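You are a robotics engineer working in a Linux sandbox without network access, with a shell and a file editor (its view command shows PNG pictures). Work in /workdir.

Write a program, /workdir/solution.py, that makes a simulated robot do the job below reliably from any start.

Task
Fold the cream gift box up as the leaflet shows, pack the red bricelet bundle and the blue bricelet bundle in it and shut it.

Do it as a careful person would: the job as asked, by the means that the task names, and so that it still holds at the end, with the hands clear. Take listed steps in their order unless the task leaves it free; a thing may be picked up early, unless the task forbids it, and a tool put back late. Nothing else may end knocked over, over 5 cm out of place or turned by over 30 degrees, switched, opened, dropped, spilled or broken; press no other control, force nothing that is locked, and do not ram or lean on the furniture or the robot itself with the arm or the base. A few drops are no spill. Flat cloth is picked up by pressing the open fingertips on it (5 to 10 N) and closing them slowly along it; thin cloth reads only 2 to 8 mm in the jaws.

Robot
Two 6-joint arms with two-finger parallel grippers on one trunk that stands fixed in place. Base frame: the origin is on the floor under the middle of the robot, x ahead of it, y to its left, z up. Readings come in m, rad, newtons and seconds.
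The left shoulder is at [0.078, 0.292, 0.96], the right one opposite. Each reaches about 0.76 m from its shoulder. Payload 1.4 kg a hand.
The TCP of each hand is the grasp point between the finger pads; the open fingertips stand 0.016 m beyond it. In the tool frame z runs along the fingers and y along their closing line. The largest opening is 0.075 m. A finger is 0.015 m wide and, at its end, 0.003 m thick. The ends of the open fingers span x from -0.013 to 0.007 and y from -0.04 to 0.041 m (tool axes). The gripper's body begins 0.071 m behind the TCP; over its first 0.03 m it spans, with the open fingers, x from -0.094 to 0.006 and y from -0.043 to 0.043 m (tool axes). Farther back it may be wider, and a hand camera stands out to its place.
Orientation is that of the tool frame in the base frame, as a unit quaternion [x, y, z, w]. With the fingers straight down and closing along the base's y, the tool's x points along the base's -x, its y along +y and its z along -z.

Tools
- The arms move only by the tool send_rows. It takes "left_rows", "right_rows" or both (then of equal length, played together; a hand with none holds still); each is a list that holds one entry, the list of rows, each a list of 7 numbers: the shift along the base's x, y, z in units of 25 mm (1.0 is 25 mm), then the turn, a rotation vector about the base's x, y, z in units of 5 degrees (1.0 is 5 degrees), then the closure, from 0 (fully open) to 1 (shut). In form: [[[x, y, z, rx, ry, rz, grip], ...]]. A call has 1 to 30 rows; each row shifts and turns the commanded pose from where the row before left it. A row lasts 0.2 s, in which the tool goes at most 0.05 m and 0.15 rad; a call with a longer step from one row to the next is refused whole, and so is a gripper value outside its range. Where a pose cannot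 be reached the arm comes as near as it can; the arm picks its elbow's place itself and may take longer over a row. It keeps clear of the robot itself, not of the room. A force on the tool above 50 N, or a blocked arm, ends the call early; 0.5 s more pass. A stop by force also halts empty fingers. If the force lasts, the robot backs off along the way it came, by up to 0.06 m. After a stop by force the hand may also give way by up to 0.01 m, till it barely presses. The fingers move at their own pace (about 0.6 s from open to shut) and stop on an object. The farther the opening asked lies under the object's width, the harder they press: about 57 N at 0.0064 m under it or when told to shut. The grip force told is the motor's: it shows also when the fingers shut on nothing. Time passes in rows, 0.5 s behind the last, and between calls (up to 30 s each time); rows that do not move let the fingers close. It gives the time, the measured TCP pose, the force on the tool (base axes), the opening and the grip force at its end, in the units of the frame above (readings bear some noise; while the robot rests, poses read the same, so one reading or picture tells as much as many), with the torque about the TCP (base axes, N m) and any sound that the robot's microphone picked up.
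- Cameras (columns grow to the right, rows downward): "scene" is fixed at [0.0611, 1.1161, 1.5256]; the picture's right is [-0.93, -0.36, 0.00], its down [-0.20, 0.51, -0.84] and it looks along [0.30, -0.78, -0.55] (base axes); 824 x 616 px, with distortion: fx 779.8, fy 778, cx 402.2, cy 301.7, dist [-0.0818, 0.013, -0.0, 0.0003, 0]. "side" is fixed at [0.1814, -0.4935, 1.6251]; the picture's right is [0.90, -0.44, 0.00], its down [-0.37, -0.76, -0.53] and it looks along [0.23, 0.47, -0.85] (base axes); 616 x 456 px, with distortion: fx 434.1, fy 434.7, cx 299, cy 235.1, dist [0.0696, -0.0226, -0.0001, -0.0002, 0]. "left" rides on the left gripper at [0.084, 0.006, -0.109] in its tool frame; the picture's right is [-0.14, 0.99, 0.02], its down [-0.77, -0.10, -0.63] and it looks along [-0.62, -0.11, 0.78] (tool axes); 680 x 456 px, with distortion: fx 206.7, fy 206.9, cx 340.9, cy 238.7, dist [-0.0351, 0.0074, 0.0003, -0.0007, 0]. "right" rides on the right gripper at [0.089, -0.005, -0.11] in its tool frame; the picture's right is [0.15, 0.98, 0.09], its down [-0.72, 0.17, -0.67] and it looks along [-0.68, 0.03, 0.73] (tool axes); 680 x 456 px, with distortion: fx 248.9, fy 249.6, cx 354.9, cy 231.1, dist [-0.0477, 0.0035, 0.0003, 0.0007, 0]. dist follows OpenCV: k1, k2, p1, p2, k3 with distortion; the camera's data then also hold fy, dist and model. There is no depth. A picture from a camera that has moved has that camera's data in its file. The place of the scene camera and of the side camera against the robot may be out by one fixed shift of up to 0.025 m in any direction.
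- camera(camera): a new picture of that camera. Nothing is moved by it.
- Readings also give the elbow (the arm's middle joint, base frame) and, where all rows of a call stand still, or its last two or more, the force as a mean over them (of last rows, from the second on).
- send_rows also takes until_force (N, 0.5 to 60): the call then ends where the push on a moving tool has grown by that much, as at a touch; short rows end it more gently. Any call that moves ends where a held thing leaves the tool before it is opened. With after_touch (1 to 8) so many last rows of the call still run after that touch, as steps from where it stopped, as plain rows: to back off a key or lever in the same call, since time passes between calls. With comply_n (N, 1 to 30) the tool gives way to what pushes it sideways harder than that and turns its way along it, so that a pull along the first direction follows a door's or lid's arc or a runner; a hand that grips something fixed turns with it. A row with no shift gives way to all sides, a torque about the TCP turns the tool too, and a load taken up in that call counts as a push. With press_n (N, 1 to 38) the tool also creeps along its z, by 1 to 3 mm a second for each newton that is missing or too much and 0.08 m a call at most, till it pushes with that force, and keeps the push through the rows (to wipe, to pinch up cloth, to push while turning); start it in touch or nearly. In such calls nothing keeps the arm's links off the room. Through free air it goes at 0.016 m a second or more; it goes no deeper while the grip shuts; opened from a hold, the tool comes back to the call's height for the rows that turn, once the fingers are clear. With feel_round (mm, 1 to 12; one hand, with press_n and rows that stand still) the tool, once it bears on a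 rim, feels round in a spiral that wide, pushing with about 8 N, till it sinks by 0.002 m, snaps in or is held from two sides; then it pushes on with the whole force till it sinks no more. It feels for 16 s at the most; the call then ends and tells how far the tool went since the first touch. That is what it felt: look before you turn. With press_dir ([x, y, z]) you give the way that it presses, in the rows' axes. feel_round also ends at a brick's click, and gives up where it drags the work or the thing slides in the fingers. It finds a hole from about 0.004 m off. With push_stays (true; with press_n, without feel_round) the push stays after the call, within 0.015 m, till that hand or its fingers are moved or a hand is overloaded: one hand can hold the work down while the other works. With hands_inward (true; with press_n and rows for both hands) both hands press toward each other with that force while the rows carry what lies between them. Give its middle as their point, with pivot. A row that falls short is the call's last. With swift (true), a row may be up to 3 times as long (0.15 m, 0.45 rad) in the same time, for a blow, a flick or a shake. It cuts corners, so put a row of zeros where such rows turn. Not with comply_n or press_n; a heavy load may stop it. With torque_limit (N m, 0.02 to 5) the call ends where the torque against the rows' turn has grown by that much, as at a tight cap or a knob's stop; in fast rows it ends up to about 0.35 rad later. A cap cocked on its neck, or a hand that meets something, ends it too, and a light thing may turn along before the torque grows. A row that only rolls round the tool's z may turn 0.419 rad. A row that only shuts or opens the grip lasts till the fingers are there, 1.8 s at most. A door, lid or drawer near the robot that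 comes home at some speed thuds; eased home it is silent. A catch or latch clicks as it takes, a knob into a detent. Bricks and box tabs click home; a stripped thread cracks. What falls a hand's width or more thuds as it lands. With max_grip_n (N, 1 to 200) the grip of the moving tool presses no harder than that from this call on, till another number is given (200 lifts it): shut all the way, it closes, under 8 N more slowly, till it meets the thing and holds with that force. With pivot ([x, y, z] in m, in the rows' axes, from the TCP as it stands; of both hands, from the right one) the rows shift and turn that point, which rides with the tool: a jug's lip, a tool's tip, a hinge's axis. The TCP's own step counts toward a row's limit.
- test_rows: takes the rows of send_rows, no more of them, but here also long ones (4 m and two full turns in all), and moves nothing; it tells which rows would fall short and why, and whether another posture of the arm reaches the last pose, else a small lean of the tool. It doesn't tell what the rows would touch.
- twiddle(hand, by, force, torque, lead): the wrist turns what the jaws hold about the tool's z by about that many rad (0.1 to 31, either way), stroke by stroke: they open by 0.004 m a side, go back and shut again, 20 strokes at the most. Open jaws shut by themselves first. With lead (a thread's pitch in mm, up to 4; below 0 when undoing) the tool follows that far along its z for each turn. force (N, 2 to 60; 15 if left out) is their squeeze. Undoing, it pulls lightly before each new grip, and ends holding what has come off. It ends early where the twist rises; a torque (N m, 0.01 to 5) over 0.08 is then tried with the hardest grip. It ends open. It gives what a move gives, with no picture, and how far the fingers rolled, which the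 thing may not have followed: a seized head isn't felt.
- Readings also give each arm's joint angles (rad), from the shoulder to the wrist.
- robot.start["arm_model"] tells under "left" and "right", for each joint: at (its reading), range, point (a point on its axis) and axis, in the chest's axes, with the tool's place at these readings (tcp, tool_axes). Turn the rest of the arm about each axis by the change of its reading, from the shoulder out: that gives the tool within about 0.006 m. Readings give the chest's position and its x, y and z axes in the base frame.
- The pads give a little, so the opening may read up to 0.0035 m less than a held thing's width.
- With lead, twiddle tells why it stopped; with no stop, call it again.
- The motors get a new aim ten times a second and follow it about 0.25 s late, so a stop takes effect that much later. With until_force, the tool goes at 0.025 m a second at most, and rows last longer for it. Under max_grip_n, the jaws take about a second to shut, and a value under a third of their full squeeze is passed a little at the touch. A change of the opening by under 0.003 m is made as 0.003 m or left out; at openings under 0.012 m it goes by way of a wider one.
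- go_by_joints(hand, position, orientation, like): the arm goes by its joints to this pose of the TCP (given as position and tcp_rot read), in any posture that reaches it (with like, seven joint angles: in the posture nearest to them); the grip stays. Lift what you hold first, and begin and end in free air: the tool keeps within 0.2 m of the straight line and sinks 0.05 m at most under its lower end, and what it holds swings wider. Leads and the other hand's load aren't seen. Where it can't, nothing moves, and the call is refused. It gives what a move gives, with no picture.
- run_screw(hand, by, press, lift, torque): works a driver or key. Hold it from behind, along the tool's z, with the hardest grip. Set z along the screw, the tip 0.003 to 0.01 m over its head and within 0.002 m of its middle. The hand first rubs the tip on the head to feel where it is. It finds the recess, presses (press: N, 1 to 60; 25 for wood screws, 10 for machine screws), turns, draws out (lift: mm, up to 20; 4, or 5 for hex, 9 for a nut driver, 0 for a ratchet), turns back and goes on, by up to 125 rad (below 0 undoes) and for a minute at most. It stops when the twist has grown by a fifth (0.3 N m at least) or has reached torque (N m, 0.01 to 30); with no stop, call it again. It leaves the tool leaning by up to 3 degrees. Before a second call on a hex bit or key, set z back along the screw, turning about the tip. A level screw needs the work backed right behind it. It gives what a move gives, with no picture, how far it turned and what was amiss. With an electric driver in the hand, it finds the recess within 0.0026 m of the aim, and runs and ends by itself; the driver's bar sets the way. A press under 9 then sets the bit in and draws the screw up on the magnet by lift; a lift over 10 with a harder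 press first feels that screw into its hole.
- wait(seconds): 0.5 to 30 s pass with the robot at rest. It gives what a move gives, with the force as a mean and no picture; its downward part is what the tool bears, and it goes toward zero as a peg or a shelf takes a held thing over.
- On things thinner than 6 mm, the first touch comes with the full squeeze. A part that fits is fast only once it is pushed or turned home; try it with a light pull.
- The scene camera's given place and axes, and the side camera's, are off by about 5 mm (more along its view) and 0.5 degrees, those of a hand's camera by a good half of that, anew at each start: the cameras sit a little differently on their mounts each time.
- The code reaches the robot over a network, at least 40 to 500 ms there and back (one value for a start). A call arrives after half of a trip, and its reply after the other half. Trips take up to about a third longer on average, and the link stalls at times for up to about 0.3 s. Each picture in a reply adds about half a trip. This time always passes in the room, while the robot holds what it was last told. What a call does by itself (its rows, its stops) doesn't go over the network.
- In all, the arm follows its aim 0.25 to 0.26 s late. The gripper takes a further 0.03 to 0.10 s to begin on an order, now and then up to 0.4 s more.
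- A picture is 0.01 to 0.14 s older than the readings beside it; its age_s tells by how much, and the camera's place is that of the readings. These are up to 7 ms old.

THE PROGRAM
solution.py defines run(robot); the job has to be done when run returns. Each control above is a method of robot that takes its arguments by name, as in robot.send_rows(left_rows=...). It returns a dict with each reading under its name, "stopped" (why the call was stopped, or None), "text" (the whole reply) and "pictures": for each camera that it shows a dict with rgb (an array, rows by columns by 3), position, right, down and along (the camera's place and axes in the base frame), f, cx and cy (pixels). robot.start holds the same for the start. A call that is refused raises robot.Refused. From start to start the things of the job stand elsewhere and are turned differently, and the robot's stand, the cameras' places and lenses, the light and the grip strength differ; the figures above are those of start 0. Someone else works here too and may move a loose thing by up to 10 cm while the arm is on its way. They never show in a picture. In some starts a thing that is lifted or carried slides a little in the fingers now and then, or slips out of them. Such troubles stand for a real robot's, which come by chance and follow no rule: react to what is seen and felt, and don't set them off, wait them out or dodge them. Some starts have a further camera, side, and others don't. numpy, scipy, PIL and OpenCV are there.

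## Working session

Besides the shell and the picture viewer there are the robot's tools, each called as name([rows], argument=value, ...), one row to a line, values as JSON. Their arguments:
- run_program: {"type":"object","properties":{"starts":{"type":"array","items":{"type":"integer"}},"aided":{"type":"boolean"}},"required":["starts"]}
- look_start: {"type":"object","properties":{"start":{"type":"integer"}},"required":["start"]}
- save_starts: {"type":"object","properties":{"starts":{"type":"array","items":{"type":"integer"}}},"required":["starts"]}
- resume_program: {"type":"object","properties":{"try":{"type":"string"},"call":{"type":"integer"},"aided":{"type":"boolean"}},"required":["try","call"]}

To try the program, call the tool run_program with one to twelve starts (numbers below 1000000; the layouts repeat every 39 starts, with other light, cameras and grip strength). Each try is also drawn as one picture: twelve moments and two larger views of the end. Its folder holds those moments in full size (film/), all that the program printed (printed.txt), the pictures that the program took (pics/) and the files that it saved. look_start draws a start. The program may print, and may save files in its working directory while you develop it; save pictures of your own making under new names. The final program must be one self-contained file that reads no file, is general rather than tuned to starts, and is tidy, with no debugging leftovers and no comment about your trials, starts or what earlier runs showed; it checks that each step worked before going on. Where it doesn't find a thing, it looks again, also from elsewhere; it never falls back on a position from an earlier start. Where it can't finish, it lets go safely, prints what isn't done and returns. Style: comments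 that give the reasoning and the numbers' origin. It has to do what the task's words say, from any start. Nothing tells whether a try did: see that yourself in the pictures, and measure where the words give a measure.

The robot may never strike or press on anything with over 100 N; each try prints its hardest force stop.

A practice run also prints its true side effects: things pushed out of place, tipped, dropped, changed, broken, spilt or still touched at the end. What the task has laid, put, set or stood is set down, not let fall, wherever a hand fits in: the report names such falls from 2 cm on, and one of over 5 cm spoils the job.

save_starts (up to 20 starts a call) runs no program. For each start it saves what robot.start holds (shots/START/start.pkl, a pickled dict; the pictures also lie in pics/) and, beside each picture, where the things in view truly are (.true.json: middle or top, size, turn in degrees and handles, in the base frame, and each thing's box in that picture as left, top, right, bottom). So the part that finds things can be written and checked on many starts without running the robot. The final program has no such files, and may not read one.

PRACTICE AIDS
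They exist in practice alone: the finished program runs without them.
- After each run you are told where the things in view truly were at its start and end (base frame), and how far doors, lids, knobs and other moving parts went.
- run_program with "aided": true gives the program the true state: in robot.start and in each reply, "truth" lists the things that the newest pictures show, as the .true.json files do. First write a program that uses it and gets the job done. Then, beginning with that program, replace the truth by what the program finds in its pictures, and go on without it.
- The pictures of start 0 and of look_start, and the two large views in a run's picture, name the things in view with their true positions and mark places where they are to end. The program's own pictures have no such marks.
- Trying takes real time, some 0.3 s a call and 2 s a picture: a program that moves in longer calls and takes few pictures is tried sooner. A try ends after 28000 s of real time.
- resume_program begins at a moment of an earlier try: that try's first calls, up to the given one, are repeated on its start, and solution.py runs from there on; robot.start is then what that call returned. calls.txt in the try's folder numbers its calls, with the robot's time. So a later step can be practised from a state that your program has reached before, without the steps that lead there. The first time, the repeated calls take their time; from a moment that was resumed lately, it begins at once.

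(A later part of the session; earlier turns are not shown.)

```bash
cd /workdir && ls src dev tmp && wc -l src/*.py dev/wrap.py dev/x2.py
```

```text
dev:
cal.py
e1.py
e10.py
e11.py
e12.py
e13.py
e14.py
e2.py
e3.py
e4.py
e5.py
e6.py
e7.py
e8.py
e9.py
ik.py
motion.py
ops.py
wrap.py
x1.py
x2.py

src:
a_head.py
b_arm.py
c_box.py
d_see.py
e_table.py
f_bench.py
g_fold.py
h_job.py

tmp:
a.png
av10.png
av33.png
av9.png
b.png
col.npy
col.py
err.py
err2.py
fit0.py
fr.py
lay0.pkl
lay1.pkl
lay10.pkl
lay11.pkl
lay12.pkl
lay13.pkl
lay14.pkl
lay15.pkl
lay16.pkl
lay17.pkl
lay18.pkl
lay19.pkl
lay2.pkl
lay20.pkl
lay21.pkl
lay22.pkl
lay23.pkl
lay24.pkl
lay25.pkl
lay26.pkl
lay27.pkl
lay28.pkl
lay29.pkl
lay3.pkl
lay30.pkl
lay31.pkl
lay32.pkl
lay33.pkl
lay34.pkl
lay35.pkl
lay36.pkl
lay37.pkl
lay38.pkl
lay4.pkl
lay5.pkl
lay6.pkl
lay7.pkl
lay8.pkl
lay9.pkl
lg.py
lg2.py
lib.py
lv.py
m.png
mont.py
off.py
ov.py
pnp10.pkl
pnp33.pkl
pnp9.pkl
stiff.py
t1.py
t2.py
t3.py
t4.py
   95 src/a_head.py
  273 src/b_arm.py
  180 src/c_box.py
  332 src/d_see.py
  139 src/e_table.py
  130 src/f_bench.py
  360 src/g_fold.py
  318 src/h_job.py
   31 dev/wrap.py
   53 dev/x2.py
 1911 total
```

```bash
cd /workdir && cat mk.sh dev/wrap.py dev/x2.py && cat src/a_head.py
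```

```text
cat src/[a-y]_*.py dev/wrap.py dev/$1.py > solution.py && python3 -m py_compile solution.py
import pickle, traceback, sys, os, time as _time
class Spy:
    """dev: logs every call"""
    def __init__(s,robot): s.r=robot; s.start=robot.start; s.Refused=robot.Refused; s.log=[('start',{},s.slim(robot.start))]; s.n=0; s.T={}; s.fresh=set(); s.note(robot.start)
    def slim(s,r): return {**r,'pictures':{k:{a:b for a,b in v.items() if a!='rgb'} for k,v in (r.get('pictures') or {}).items()}}
    def note(s,r):
        if r.get('truth'): s.fresh=set(); s.B=[]
        for t in r.get('truth',[]):
            if 'bundle' in t['name']: s.B.append(t); continue
            k=t['name'].replace('cream gift box','').strip() or 'box'; s.T[k]=t; s.fresh.add(k)
    def __getattr__(s,name):
        def call(**kw):
            r=getattr(s.r,name)(**kw); s.n+=1; s.log.append((name,kw,s.slim(r))); s.note(r)
            if 'short by' in r['text']: print('   !!',[l[:6]+l[60:] for l in r['text'].split('\n') if 'short by' in l])
            if r.get('heard'): print('   HEARD',s.n,r['heard'])
            return r
        return call
def run(robot):
    global SPY
    SPY=Spy(robot)
    try: main(SPY)
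    except Exception: print(traceback.format_exc(limit=-4)[-900:])
    finally: pickle.dump(SPY.log,open('log.pkl','wb'))
def snapshot(J):
    b=J.box
    return dict(hands=[{k:v for k,v in vars(h).items() if k not in('rig','arm')} for h in J.rig.hands],fixed=J.rig.fixed_cameras,clicks=J.rig.clicks,size=b.pattern.size,box={k:getattr(b,k) for k in('centre','yaw','way','folds')},table=vars(J.table),bundles={k:tuple(v) for k,v in J.bundles.items()},g=J.g)
def restore(J,d):
    for h,x in zip(J.rig.hands,d['hands']): vars(h).update(x)
    J.rig.fixed_cameras,J.rig.clicks,J.g=d['fixed'],d['clicks'],d['g']
    J.box=Box(Pattern(*d['size']),NONE,0); vars(J.box).update(d['box']); J.hands=[BoxHand(h,J.box) for h in J.rig.hands[::-J.box.way]]
    J.table=Table.__new__(Table); vars(J.table).update(d['table']); J.bundles={k:Bundle(*v) for k,v in d['bundles'].items()}
import copy
USE_TRUTH=True; RESUME=None; LAST=99
TR=open('trace.txt','w'); SEEN={}; LOOKS=[]; J=None
def ints(v): return ','.join(str(int(round(x))) for x in np.ravel(v))
def tname(k):
    if isinstance(k,tuple): return ('left ' if k[1]*J.box.way<0 else 'right ')+{'wall':'side','wing':'lid wing'}.get(k[0],k[0])
    return {'front':'front wall','rim':'wall top','inner':'inner wall','back':'back wall','flap':'lid flap'}.get(k,k)
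def short(k): return (('n' if k[1]<0 else 'f')+{'wall':'W','wing':'G','front ear':'FE','back ear':'BE'}[k[0]]) if isinstance(k,tuple) else k
def tfolds(): return {k:SPY.T[tname(k)]['now'] for k in J.box.folds if tname(k) in SPY.T}
def mine(p): return J.g[0]+yawed(J.g[1])@(np.array(p)-J.g[2])
def tpose():
    b=SPY.T['box']; return mine([*b['centre'][:2],J.g[2][2]]),J.box.yaw+wrapped(b['yaw']+J.g[1]-J.box.yaw,180)
def NOTE(tag,*vals):
    t=f'#{SPY.n} {tag} '+' '.join(ints(v) if np.ndim(v) else v if isinstance(v,str) else f'{v:.3g}' for v in vals)
    if SPY.T and J.box:
        f={k:v for k,v in tfolds().items() if abs(v-SEEN.get(k,0))>2}; SEEN.update(f); c,y=tpose()
        t+=' | '+' '.join(f'{short(k)}={v:.0f}' for k,v in f.items())+f" | d{ints(J.box.from_base(c)[:2]*1000)},{y-J.box.yaw:.0f}"+(f" t{SPY.T['box']['tilt']}" if SPY.T['box']['tilt'] else '')
    if tag!='look': t+=' | '+' '.join(ints(h.tip*1000) for h in J.hands)
    print(t,file=TR,flush=True)
class DevJob(Job):
    def look(s,*creases):
        b=s.box; rec=dict(n=SPY.n,centre=b.centre,yaw=b.yaw,folds=dict(b.folds),creases=creases); q=0; V=None
        try: V=Job.look(s,*creases); q=Tracker(b,V).quality()
        except Setback:
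            if not(USE_TRUTH and SPY.T): raise
        finally:
            LOOKS.append(rec); ks=dict.fromkeys(k for c in creases for k in c)
            NOTE('look',f'q{q:.2f}',[*b.centre[:2]*1000,b.yaw],*[f'{short(k)}~{b.folds[k]:.0f}' for k in ks])
            if SPY.T: rec.update(tf=tfolds(),tp=tpose())
        if USE_TRUTH and SPY.T:
            b.folds.update(tfolds()); c,y=tpose()
            if norm(c-b.centre)>.005 or abs(y-b.yaw)>2: b.centre,b.yaw=c,y
        return V
def main(robot):
    global J
    first=0
    if RESUME:
        fs=[pickle.load(open(f'/workdir/runs/{RESUME}/{f}','rb')) for f in os.listdir(f'/workdir/runs/{RESUME}') if f.startswith('state')]
        d=min(fs,key=lambda d:abs(d['time']-robot.start['time'])); SPY.n=d['n']; first=d['index']; SPY.T={**d['T'],**SPY.T} if SPY.T else {}
        J=DevJob(robot); restore(J,d)
    else:
        J=DevJob(robot); J.survey(); b=J.box; J.g=None
        if SPY.T:
            t=SPY.T['box']; v=np.subtract(SPY.T['lid']['centre'],t['centre']); J.g=(b.centre.copy(),wrapped(b.yaw-heading(v)+90,180),np.array([*t['centre'][:2],t['foot_top_z'][0]]))
            NOTE('survey',b.pattern.size*1000,np.array(t['size'][:2])*1000,*J.rig.fixed_cameras,*[min(([*(mine(t['centre'])-x.centre)[:2]*1000,wrapped(t['yaw']+J.g[1]-heading(x.along),180)] for t in SPY.B),key=norm) for x in J.bundles.values()])
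    P=Planner(J,J.list_steps())
    try:
        for i in range(first,min(LAST,len(P.steps))):
            pickle.dump(dict(snapshot(J),time=J.rig.reply['time'],n=SPY.n,index=i,T=SPY.T),open(f'state{i}.pkl','wb'))
            print(f'== {i} {P.steps[i].name} #{SPY.n}',file=TR)
            if not J.do_step(P,i): print('FAILED',i,P.steps[i].name); break
        else: print('ALL DONE')
    finally: pickle.dump(LOOKS,open('looks.pkl','wb'))
"""Fold the cream gift box, pack the two bricelet bundles in it and shut it."""
from functools import partial
from itertools import product
from typing import NamedTuple

import cv2
import numpy as np
from scipy.spatial.transform import Rotation

AHEAD, LEFT, UP = np.eye(3)
NONE = np.zeros(3)


class Setback(Exception):
    """A step did not go as meant; it may be tried again after a new look."""


# --------------------------------------------------------------------------------------
# Geometry. Lengths are in metres, forces in newtons, angles in degrees unless noted.
# --------------------------------------------------------------------------------------

def sin(degrees):
    return np.sin(np.radians(degrees))


def cos(degrees):
    return np.cos(np.radians(degrees))


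def norm(vectors):
    return np.linalg.norm(vectors, axis=-1)


def unit(vectors):
    return vectors / np.maximum(norm(vectors), 1e-12)[..., None]


def dot(a, b):
    return np.sum(a * b, axis=-1)


def level(vector):
    return vector * (1 - UP)


def heading(vector):
    return np.degrees(np.arctan2(vector[1], vector[0]))


def wrapped(degrees, period=360):
    return (degrees + period / 2) % period - period / 2


def from_rotvec(radians):
    return Rotation.from_rotvec(radians).as_matrix()


def to_rotvec(matrix):
    return Rotation.from_matrix(matrix).as_rotvec()


def yawed(degrees):
    return from_rotvec(np.multiply.outer(np.radians(degrees), UP))


def tipped(lean):
    """The turn that leans the vertical along `lean`, by that vector's length in degrees."""
    return from_rotvec(np.radians(np.cross(UP, lean)))


def stance(camera, lean=NONE):
    """Tool axes with the fingers down, the camera on the side `camera`, the wrist leaning."""
    x = unit(level(camera))
    return tipped(lean) @ np.column_stack([x, np.cross(x, UP), -UP])


def span(first, last, step):
    """Even steps from first to last, both included, of at most `step`."""
    return np.linspace(first, last, int(np.ceil(abs(last - first) / step)) + 1)


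def fit(residuals, guess, spread, noise, start=None, rounds=3):
    """Robust least squares, held to `guess` within `spread`; gives values and covariance."""
    values = np.array(guess if start is None else start, float)
    spread = np.asarray(spread, float)
    for _ in range(rounds):
        misses = residuals(values)
        slopes = np.array([(residuals(values + nudge) - misses) / nudge.sum()
                           for nudge in np.diag(spread * 1e-3)])
        weighted = slopes / (noise**2 + misses**2 / 4)
        covariance = np.linalg.inv(weighted @ slopes.T + np.diag(spread**-2))
        values = values - covariance @ (weighted @ misses + (values - guess) / spread**2)
    return values, covariance
```

```bash
cd /workdir && cat src/b_arm.py src/c_box.py
```

```text
# --------------------------------------------------------------------------------------
# The arms
# --------------------------------------------------------------------------------------

# Sizes, joint ranges (rad) and the crook of the forearm (rad) are those of the arm model.
SHOULDER = np.array([0.06, 0.3, 0.96])
SHOULDER_PLATE = np.array([[-0.08, -0.45, 0.81], [0.18, 0.45, 0.91]])  # corners, 15 mm to spare
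SHOULDER_LINK, UPPER_ARM, FOREARM, WRIST_LINK = 0.02, 0.264, 0.2522, 0.074
CROOK = 0.24
WRIST_TO_TCP = np.array([0.044, 0.0, 0.166])
CAMERA_ON_TOOL = np.array([0.09, 0.0, -0.115])
BODY_ON_TOOL = np.array([-0.04, 0.0, -0.08])
FINGERTIP = 0.016
WIDE = 0.075
# 0.02 rad inside the stops; the elbow stays 0.18 rad short of straight, where it is singular.
JOINT_MIN = np.array([-2.56, -1.515, CROOK + 0.18, -1.515, 0.055, -2.04])
JOINT_MAX = np.array([3.0, 2.04, 3.03, 1.515, 3.085, 2.04])
# Room that a pose should leave to these stops (rad), for pushes and for the arm's errors.
JOINT_ROOM = np.array([0.2, 0.2, 0.6, 0.3, 0.3, 0.25])
# Each joint is a spring (N m/rad) that trails its aim by its friction (rad), and its
# weight holds it a little to one side (rad). So a push is had by aiming beyond the place.
JOINT_SPRING = np.array([80.0, 80.0, 80.0, 10.0, 10.0, 10.0])
JOINT_FRICTION = np.array([0.005, 0.014, 0.012, 0.007, 0.007, 0.006])
JOINT_SAG = np.array([-0.001, 0.0, -0.007, 0.006, 0.0, -0.003])


class Arm:
    """Kinematics of one arm; `side` is +1 for the left one and -1 for the right one."""

    def __init__(self, side):
        self.shoulder = SHOULDER * [1, side, 1]
        self.sense = np.array([-side, 1, 1, 1, -side, -side])

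    def joints(self, tcp, axes):
        """Joint angles (rad), elbow up, for one pose or a stack of poses."""
        x, z = axes[..., 0], axes[..., 2]
        wrist = tcp - axes @ WRIST_TO_TCP - self.shoulder
        out = unit(level(wrist))
        pitch = np.arctan2(dot(z, out), z[..., 2]) % (2 * np.pi)
        far = norm(level(wrist)) - SHOULDER_LINK - WRIST_LINK * np.sin(pitch)
        high = wrist[..., 2] - WRIST_LINK * np.cos(pitch)
        cosine = (far**2 + high**2 - UPPER_ARM**2 - FOREARM**2) / (2 * UPPER_ARM * FOREARM)
        bend = np.arccos(np.clip(cosine, -1, 1))
        lift = np.arctan2(far, high) - np.arctan2(
            FOREARM * np.sin(bend), UPPER_ARM + FOREARM * np.cos(bend))
        unrolled = out * np.cos(pitch)[..., None] - UP * np.sin(pitch)[..., None]
        sense = self.sense[0]
        return np.stack([
            sense * np.arctan2(wrist[..., 1], wrist[..., 0]),
            lift,
            bend + CROOK,
            pitch - lift - bend - CROOK,
            np.pi / 2 - sense * np.arcsin(dot(z, np.cross(UP, out))),
            sense * np.arctan2(dot(np.cross(unrolled, x), z), dot(unrolled, x))], axis=-1)

    def chain(self, joints):
        """A point on each joint's axis, and the axis."""
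        out = from_rotvec(UP * joints[0] * self.sense[0]) @ AHEAD
        across = np.cross(UP, out)
        pitch = joints[1:4].sum()
        upper, fore, wrist, unrolled = (
            out * np.sin(angle) + UP * np.cos(angle)
            for angle in (joints[1], joints[1] + joints[2] - CROOK, pitch, pitch + np.pi / 2))
        along = wrist * np.sin(joints[4]) + across * np.cos(joints[4]) * self.sense[4]
        points = np.cumsum([self.shoulder, SHOULDER_LINK * out, UPPER_ARM * upper,
                            FOREARM * fore, WRIST_LINK * wrist, NONE], axis=0)
        return points, np.array([UP, across, across, across, unrolled, along]) * self.sense[:, None]

    def pose(self, joints):
        points, axes = self.chain(joints)
        z = axes[5] * self.sense[5]
        x = from_rotvec(axes[5] * joints[5]) @ axes[4] * self.sense[4]
        tool = np.column_stack([x, np.cross(z, x), z])
        return points[5] + tool @ WRIST_TO_TCP, tool

    def jacobian(self, joints, point):
        points, axes = self.chain(joints)
        return np.vstack([np.cross(axes, point - points).T, axes.T])


class To(NamedTuple):
    """A waypoint of a hand. What is left out stays as it is; To(rows=n) is a pause."""
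    tip: np.ndarray = None      # place of the leading fingertip
    axes: np.ndarray = None     # tool axes
    jaws: float = None          # opening
    push: np.ndarray = None     # force that the tip is to exert
    twist: float = None         # torque about the vertical, N m
    rows: int = 0               # rows of 0.2 s to take; 0 leaves it to the speed
    over: float = None          # go up to this height, across, and down, instead of straight
    finger: np.ndarray = None   # from now on the tip on this side leads; NONE: the middle


class Hand:
    """One hand, steered by the true place of a fingertip and the force it is to exert."""

    def __init__(self, rig, name, side):
        self.rig, self.name, self.arm = rig, name, Arm(side)
        self.outward = LEFT * side
        self.flaws = np.zeros(12)   # errors of the joints' zeros, of the arm's place and turn
        self.mount = np.zeros(6)    # shift and turn of the camera on its bracket
        self.finger = 0             # the leading tip: -1 or +1 along the tool's y, 0 between
        self.jaws = self.opening
        self.take_stock()

    def take_stock(self):
        """Take the pose that is read as the one that is aimed at, as the robot does at a stop."""
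        self.sent = self.reading()
        self.tcp, self.axes = self.corrected(*self.sent)
        self.push, self.twist = NONE, 0.0
        self.joints, self.trailing = self.arm.joints(*self.sent), np.zeros(6)

    def reading(self):
        reply = self.rig.reply
        return (np.array(reply[self.name + "_position"], float),
                Rotation.from_quat(reply[self.name + "_tcp_rot"]).as_matrix())

    def error(self, tcp, axes):
        error = self.arm.jacobian(self.arm.joints(tcp, axes), tcp) @ self.flaws[:6] + self.flaws[6:]
        return error[:3], from_rotvec(error[3:])

    def corrected(self, tcp, axes):
        shift, turn = self.error(tcp, axes)
        return tcp + shift, turn @ axes

    def uncorrected(self, tcp, axes):
        guess = tcp, axes
        for _ in range(2):
            shift, turn = self.error(*guess)
            guess = tcp - shift, turn.T @ axes
        return guess

    def lead(self, jaws):
        """The leading fingertip in the tool frame."""
        return np.array([0.0, self.finger * jaws / 2, FINGERTIP])

    @property
    def tip(self):
        """Where the leading fingertip has got to."""
        tcp, axes = self.corrected(*self.reading())
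        return tcp + axes @ self.lead(self.jaws)

    @property
    def aim(self):
        """Where the leading fingertip was last sent."""
        return self.tcp + self.axes @ self.lead(self.jaws)

    @property
    def opening(self):
        return self.rig.reply[self.name + "_gripper_width"]

    def command(self, tip, axes, jaws, push, twist):
        """The pose to ask of the robot so that the tip comes to this place with this push."""
        lead = self.lead(jaws)
        self.tcp, self.axes, self.jaws = tip - axes @ lead, axes, jaws
        self.push, self.twist = push, twist
        tcp, axes = self.uncorrected(self.tcp, axes)
        tip = tcp + axes @ lead
        # High up or far out, wrist or elbow near their stops: lean toward the shoulder instead.
        for _ in range(40):
            joints = self.arm.joints(tip - axes @ lead, axes)
            excess = max(joints[3] - JOINT_MAX[3] + 0.025, JOINT_MIN[2] + 0.08 - joints[2])
            if excess < 0.002:
                break
            axes = from_rotvec(-self.arm.chain(joints)[1][1] * min(0.4 * excess, 0.03)) @ axes
        # Friction changes sides within 0.012 rad of a joint's turning back.
        self.trailing = np.clip(self.trailing + (joints - self.joints) / 0.006, -1, 1)
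        self.joints = joints
        torques = self.arm.jacobian(joints, tip).T @ np.r_[push, UP * twist]
        aims = joints + JOINT_FRICTION * self.trailing + JOINT_SAG + torques / JOINT_SPRING
        return self.arm.pose(np.clip(aims, JOINT_MIN, JOINT_MAX))

    def steps(self, way, speed):
        """Shift, turn (rad) and closure for each row along these waypoints."""
        steps = []
        for point in way:
            if point.finger is not None:
                axes = self.axes if point.axes is None else point.axes
                self.finger = np.sign(axes[:, 1] @ point.finger)
            if point.over is not None:
                steps += self.steps(self.detour(point), speed)
                continue
            start = To(self.aim, self.axes, self.jaws, self.push, self.twist)
            goal = To(*(old if new is None else new for old, new in zip(start, point)))
            shift, turn = goal.tip - start.tip, to_rotvec(goal.axes @ start.axes.T)
            # A push grows by 2 N a row at most, so that the soft arm does not overshoot.
            rows = point.rows or int(np.ceil(max(
                1, norm(shift) / (0.2 * speed), norm(turn) / min(0.12, 2 * speed),
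                norm(goal.push - start.push) / 2)))
            for part in np.arange(1, rows + 1) / rows:
                blend = [old + (new - old) * part for old, new in zip(start[2:5], goal[2:5])]
                tcp, axes = self.command(
                    start.tip + shift * part, from_rotvec(turn * part) @ start.axes, *blend)
                steps.append(np.r_[tcp - self.sent[0], to_rotvec(axes @ self.sent[1].T),
                                   np.clip(1 - self.jaws / WIDE, 0, 1)])
                self.sent = tcp, axes
        return steps

    def detour(self, goal):
        here = level(self.aim) + UP * max(goal.over, self.aim[2])
        there = level(goal.tip) + UP * max(goal.over, goal.tip[2])
        way = [To(here, push=NONE, twist=0.0)]
        # The shorter way round may lead through the wrist's stop: go by the middle of its range.
        if abs(self.arm.joints(there, goal.axes)[5] - self.joints[5]) > 2.2:
            middle = (here + there) / 2
            way.append(To(middle, stance(self.arm.shoulder - middle)))
        return way + [To(there, goal.axes, goal.jaws), To(goal.tip)]

    def move(self, *way, **options):
        self.rig.move({self: way}, **options)

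    def strain(self, tips, axes):
        """For a stack of poses: 0 where the arm has room to spare, over 1 where it has none."""
        tcp = tips - axes[..., 2] * FINGERTIP
        middle = np.unravel_index(norm(level(tcp) - AHEAD * 0.35 - self.outward * 0.15).argmin(),
                                  tcp.shape[:-1])
        axes = np.broadcast_to(axes, tcp.shape + (3,))
        shift, turn = self.error(tcp[middle], axes[middle])
        tcp, axes = tcp - shift, turn.T @ axes
        joints = self.arm.joints(tcp, axes)
        room = np.minimum(joints - JOINT_MIN, JOINT_MAX - joints)
        wrist, body, camera = (tcp + axes @ part for part in (-WRIST_TO_TCP, BODY_ON_TOOL, CAMERA_ON_TOOL))
        nearest = np.minimum(body[..., 0] - 0.055, camera[..., 0] - 0.02)
        cramped = np.maximum(0, 1 - (nearest - SHOULDER_PLATE[1, 0]) / 0.04)
        # Once the elbow is straight, only the wrist's distance tells how far out of reach it is.
        stretched = np.maximum(0, norm(level(wrist - self.arm.shoulder)) - 0.5) * (room[..., 2] < 0) / 0.03
        return np.sum(np.maximum(0, 1 - room / JOINT_ROOM)**2, axis=-1) + cramped**2 + stretched

    def balls(self):
        """Centres and radii of balls that cover the arm, to tell what it hides in a picture."""
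        tcp, axes = self.corrected(*self.reading())
        links = self.arm.chain(self.arm.joints(tcp, axes))[0]
        half = self.opening / 2
        rods = [([0, s * (half + 0.002), 0.012], [-0.012, s * (half + 0.013), -0.05], 0.007, 0.02)
                for s in (-1, 1)]                                               # fingers
        rods += [([-0.04, -0.03, -0.08], [-0.04, 0.03, -0.08], 0.042, 0.042),   # their slide
                 ([-0.044, 0, -0.09], [-0.044, 0, -0.2], 0.05, 0.05),           # motor and wrist
                 ([0, 0, -0.12], CAMERA_ON_TOOL, 0.014, 0.024)]                 # camera
        rods = [(tcp + axes @ a, tcp + axes @ b, *radii) for a, b, *radii in rods]
        rods += [(a, b, 0.06, 0.06) for a, b in zip(links[1:4], links[2:5])]
        return np.vstack([np.linspace(np.r_[a, ra], np.r_[b, rb], 8) for a, b, ra, rb in rods])


class Rig:
    """Both hands and the link to the robot."""

    def __init__(self, robot):
        self.robot, self.reply = robot, robot.start
        self.hands = [Hand(self, "left", 1), Hand(self, "right", -1)]
        self.fixed_cameras = {}  # true place and axes of those that have been gauged
        self.clicks = 0

    def move(self, ways, speed=0.1, **options):
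        """Lead one hand or both, together, along their waypoints."""
        steps = {hand: hand.steps(way, speed) for hand, way in ways.items()}
        rows = {hand: [] for hand in ways}
        for index in range(max(map(len, steps.values()))):
            now = {hand: own[index] if index < len(own) else np.r_[np.zeros(6), own[-1][6]]
                   for hand, own in steps.items()}
            # A row may be 0.05 m and 0.15 rad long, in units of 25 mm and 5 degrees.
            parts = 1 + int(max(max(norm(s[:3]) / 0.048, norm(s[3:6]) / 0.145) for s in now.values()))
            for hand, step in now.items():
                row = np.r_[step[:3] / 0.025 / parts, np.degrees(step[3:6]) / 5 / parts, step[6]]
                rows[hand] += [row.tolist()] * parts
        for first in range(0, max(map(len, rows.values())), 30):
            batch = {hand.name + "_rows": [own[first:first + 30]] for hand, own in rows.items()}
            self.reply = self.robot.send_rows(**batch, **options)
            self.clicks += str(self.reply.get("heard")).count("click")
            if self.reply["stopped"] or "short by" in self.reply["text"]:
                for hand in ways:
                    hand.take_stock()
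                raise Setback(f"a move ended early ({self.reply['stopped'] or 'out of room'})")


# --------------------------------------------------------------------------------------
# The box
# --------------------------------------------------------------------------------------

NEAR, FAR = -1, 1
CARD = 0.003    # thickness of the card
RIM = 0.0068    # the strip between the front wall and the inner wall


class Panel(NamedTuple):
    parent: object
    hinge: np.ndarray      # a point on its crease, in the flat blank
    out: np.ndarray        # from the crease into the panel
    corners: np.ndarray


class Pattern:
    """The die cut of the blank for a width, depth and height.

    Box frame: the origin is under the middle of the floor, y points to the lid, x along the
    front wall. The allowances, in mm, are read off rectified pictures of the flat blank.
    """

    def __init__(self, width, depth, height):
        self.size = np.array([width, depth, height])
        w, d, h = self.size * [500, 500, 1000]
        ear = d - 3.2
        front_ear, back_ear = -ear - 0.72 * w, ear + h + 6
        rim, inner = -d - h, -d - h - RIM * 1000
        end = inner - h + 2
        lid, flap, wing = d + h, 3 * d + h - 10, w - 4.4
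        wing_edge = wing + h - 8.5
        wall_cut = [(w + h, -ear), (w + h, ear)]
        front_ear_cut = [(w + 4, front_ear), (w + h - 13, front_ear),
                         (w + h - 2, front_ear + 20), (w + h - 2, -ear)]
        back_ear_cut = [(w + h - 2, ear), (w + h - 2, back_ear - 20),
                        (w + h - 13, back_ear), (w + 4, back_ear)]
        inner_cut = [(w - 4.5, end), (w - 2, inner)]
        wing_cut = [(wing, lid), ((wing + wing_edge) / 2, lid + 17), (wing_edge, lid + h),
                    (wing_edge, flap - 21), (wing, flap - 7)]
        flap_cut = [(wing - 3, flap), (wing - 16, flap + h - 9)]
        tab_cut = [(0.34 * w, end), (0.35 * w, end - 3), (0.75 * w, end - 3), (0.76 * w, end)]

        def metres(points):
            return np.c_[np.array(points) / 1000, np.full(len(points), CARD / 2)]

        def whole(half):
            return metres(half + [(-x, y) for x, y in half[::-1]])

        def across(parent, y, half):
            return Panel(parent, metres([(0, y)])[0], LEFT * np.sign(y), whole(half))

        self.outline = whole(tab_cut + inner_cut + [(w - 2, rim), (w + 4, rim)] + front_ear_cut
                             + wall_cut + back_ear_cut + wing_cut + [(wing, flap)] + flap_cut)
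        self.panels = {
            "floor": Panel(None, NONE, LEFT, whole([(w, -d), (w, d)])),
            "front": across("floor", -d, [(w - 2, rim), (w - 2, -d)]),
            "rim": across("front", rim, [(w - 2, inner), (w - 2, rim)]),
            "inner": across("rim", inner, inner_cut),
            "back": across("floor", d, [(w - 2, d), (w - 2, lid)]),
            "lid": across("back", lid, [(wing, lid), (wing, flap)]),
            "flap": across("lid", flap, flap_cut)}
        for side in (NEAR, FAR):
            flip = np.array([side, 1, 1])
            for name, parent, hinge, out, corners in (
                    ("wall", "floor", (w, 0), AHEAD, [(w, -ear)] + wall_cut + [(w, ear)]),
                    ("front ear", ("wall", side), (w, -ear), -LEFT, [(w + 4, -ear)] + front_ear_cut),
                    ("back ear", ("wall", side), (w, ear), LEFT, back_ear_cut + [(w + 4, ear)]),
                    ("wing", "lid", (wing, lid), AHEAD, wing_cut)):
                self.panels[name, side] = Panel(
                    parent, metres([hinge])[0] * flip, out * flip, (metres(corners) * flip)[::side])


def edge_stations(corners, step=0.006):
    """Weights that give evenly spread points on a polygon's longer sides, and their directions."""
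    points, directions = [], []
    ends = np.eye(len(corners))
    for first, second in zip(ends, np.roll(ends, -1, axis=0)):
        length = norm((second - first) @ corners)
        count = int(length / step) - 1
        for part in np.arange(1, count + 1) / (count + 1) if count > 0 else ():
            points.append(first + (second - first) * part)
            directions.append((second - first) / length)
    return np.array(points), np.array(directions)


class Box:
    """Where the box lies, and how far each crease is folded.

    The blank is symmetric, so x may always point away from the robot: with the lid to the
    robot's right (`way` is -1) the box frame is the mirror image of the one with it to the left.
    """

    def __init__(self, pattern, centre, yaw):
        self.pattern, self.centre = pattern, centre
        self.width, self.depth, self.height = pattern.size
        self.way = 1 if cos(yaw) > 0 else -1
        self.yaw = wrapped(yaw, 180)
        self.folds = dict.fromkeys(pattern.panels, 0.0)
        self.stations = {name: [weights @ panel.corners for weights in edge_stations(panel.corners, 0.008)]
                         for name, panel in pattern.panels.items()}

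    def axes_at(self, yaw):
        return yawed(yaw) * [1, self.way, 1]

    @property
    def axes(self):
        return self.axes_at(self.yaw)

    def to_base(self, points):
        return points @ self.axes.T + self.centre

    def from_base(self, points):
        return (points - self.centre) @ self.axes

    def frames(self, folds):
        """Turn and shift of each panel from the flat; any fold may be an array of angles."""
        frames = {None: (np.eye(3)[None], NONE[None, None])}
        for name, panel in self.pattern.panels.items():
            turn, shift = frames[panel.parent]
            own = tipped(-np.outer(folds[name], panel.out)) @ turn
            frames[name] = own, shift + panel.hinge[None] @ (turn - own)
        del frames[None]
        return frames

    def edges(self, frames):
        """Points on all edges and creases, and their directions, in the box frame."""
        count = max(len(turn) for turn, _ in frames.values())
        stack = np.zeros((count, 1, 1))
        points = [stack + self.stations[name][0] @ turn + shift for name, (turn, shift) in frames.items()]
        directions = [stack + self.stations[name][1] @ turn for name, (turn, _) in frames.items()]
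        return np.hstack(points), np.hstack(directions)

    def footprint(self):
        """Points on the table under the box's edges, in the box frame."""
        return level(self.edges(self.frames(self.folds))[0][0, ::2])

    def in_sight(self, frames, points, eye):
        """Which of these points no panel hides from the eye."""
        seen = np.ones(points.shape[:-1], bool)
        for name, (turn, shift) in frames.items():
            corners = self.pattern.panels[name].corners
            flat, flat_eye = ((place - shift) @ turn.swapaxes(1, 2) - UP * CARD / 2
                              for place in (points, eye))
            behind = flat[..., 2] * np.sign(flat_eye[..., 2]) < -0.8 * CARD
            flat, ray = flat[behind], (flat_eye - flat)[behind]
            crossing = flat - ray * flat[:, 2:] / ray[:, 2:]
            inward = np.cross(UP, np.roll(corners, -1, axis=0) - corners)
            seen[behind] &= np.any(crossing @ inward.T < dot(corners, inward), axis=1)
        return seen


class BoxHand:
    """A hand, led in the frame of the box."""

    def __init__(self, hand, box):
        self.hand, self.box = hand, box
        self.name, self.take_stock = hand.name, hand.take_stock

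    @property
    def tip(self):
        return self.box.from_base(self.hand.tip)

    @property
    def aim(self):
        return self.box.from_base(self.hand.aim)

    def steps(self, way, speed):
        box = self.box
        to_base = dict(tip=box.to_base, axes=lambda axes: box.axes @ axes * [1, box.way, 1],
                       push=box.axes.dot, finger=box.axes.dot, twist=lambda twist: twist * box.way,
                       over=lambda height: height + box.centre[2])
        return self.hand.steps([point._replace(**{
            field: convert(getattr(point, field)) for field, convert in to_base.items()
            if getattr(point, field) is not None}) for point in way], speed)

    def move(self, *way, **options):
        self.hand.rig.move({self: way}, **options)
```

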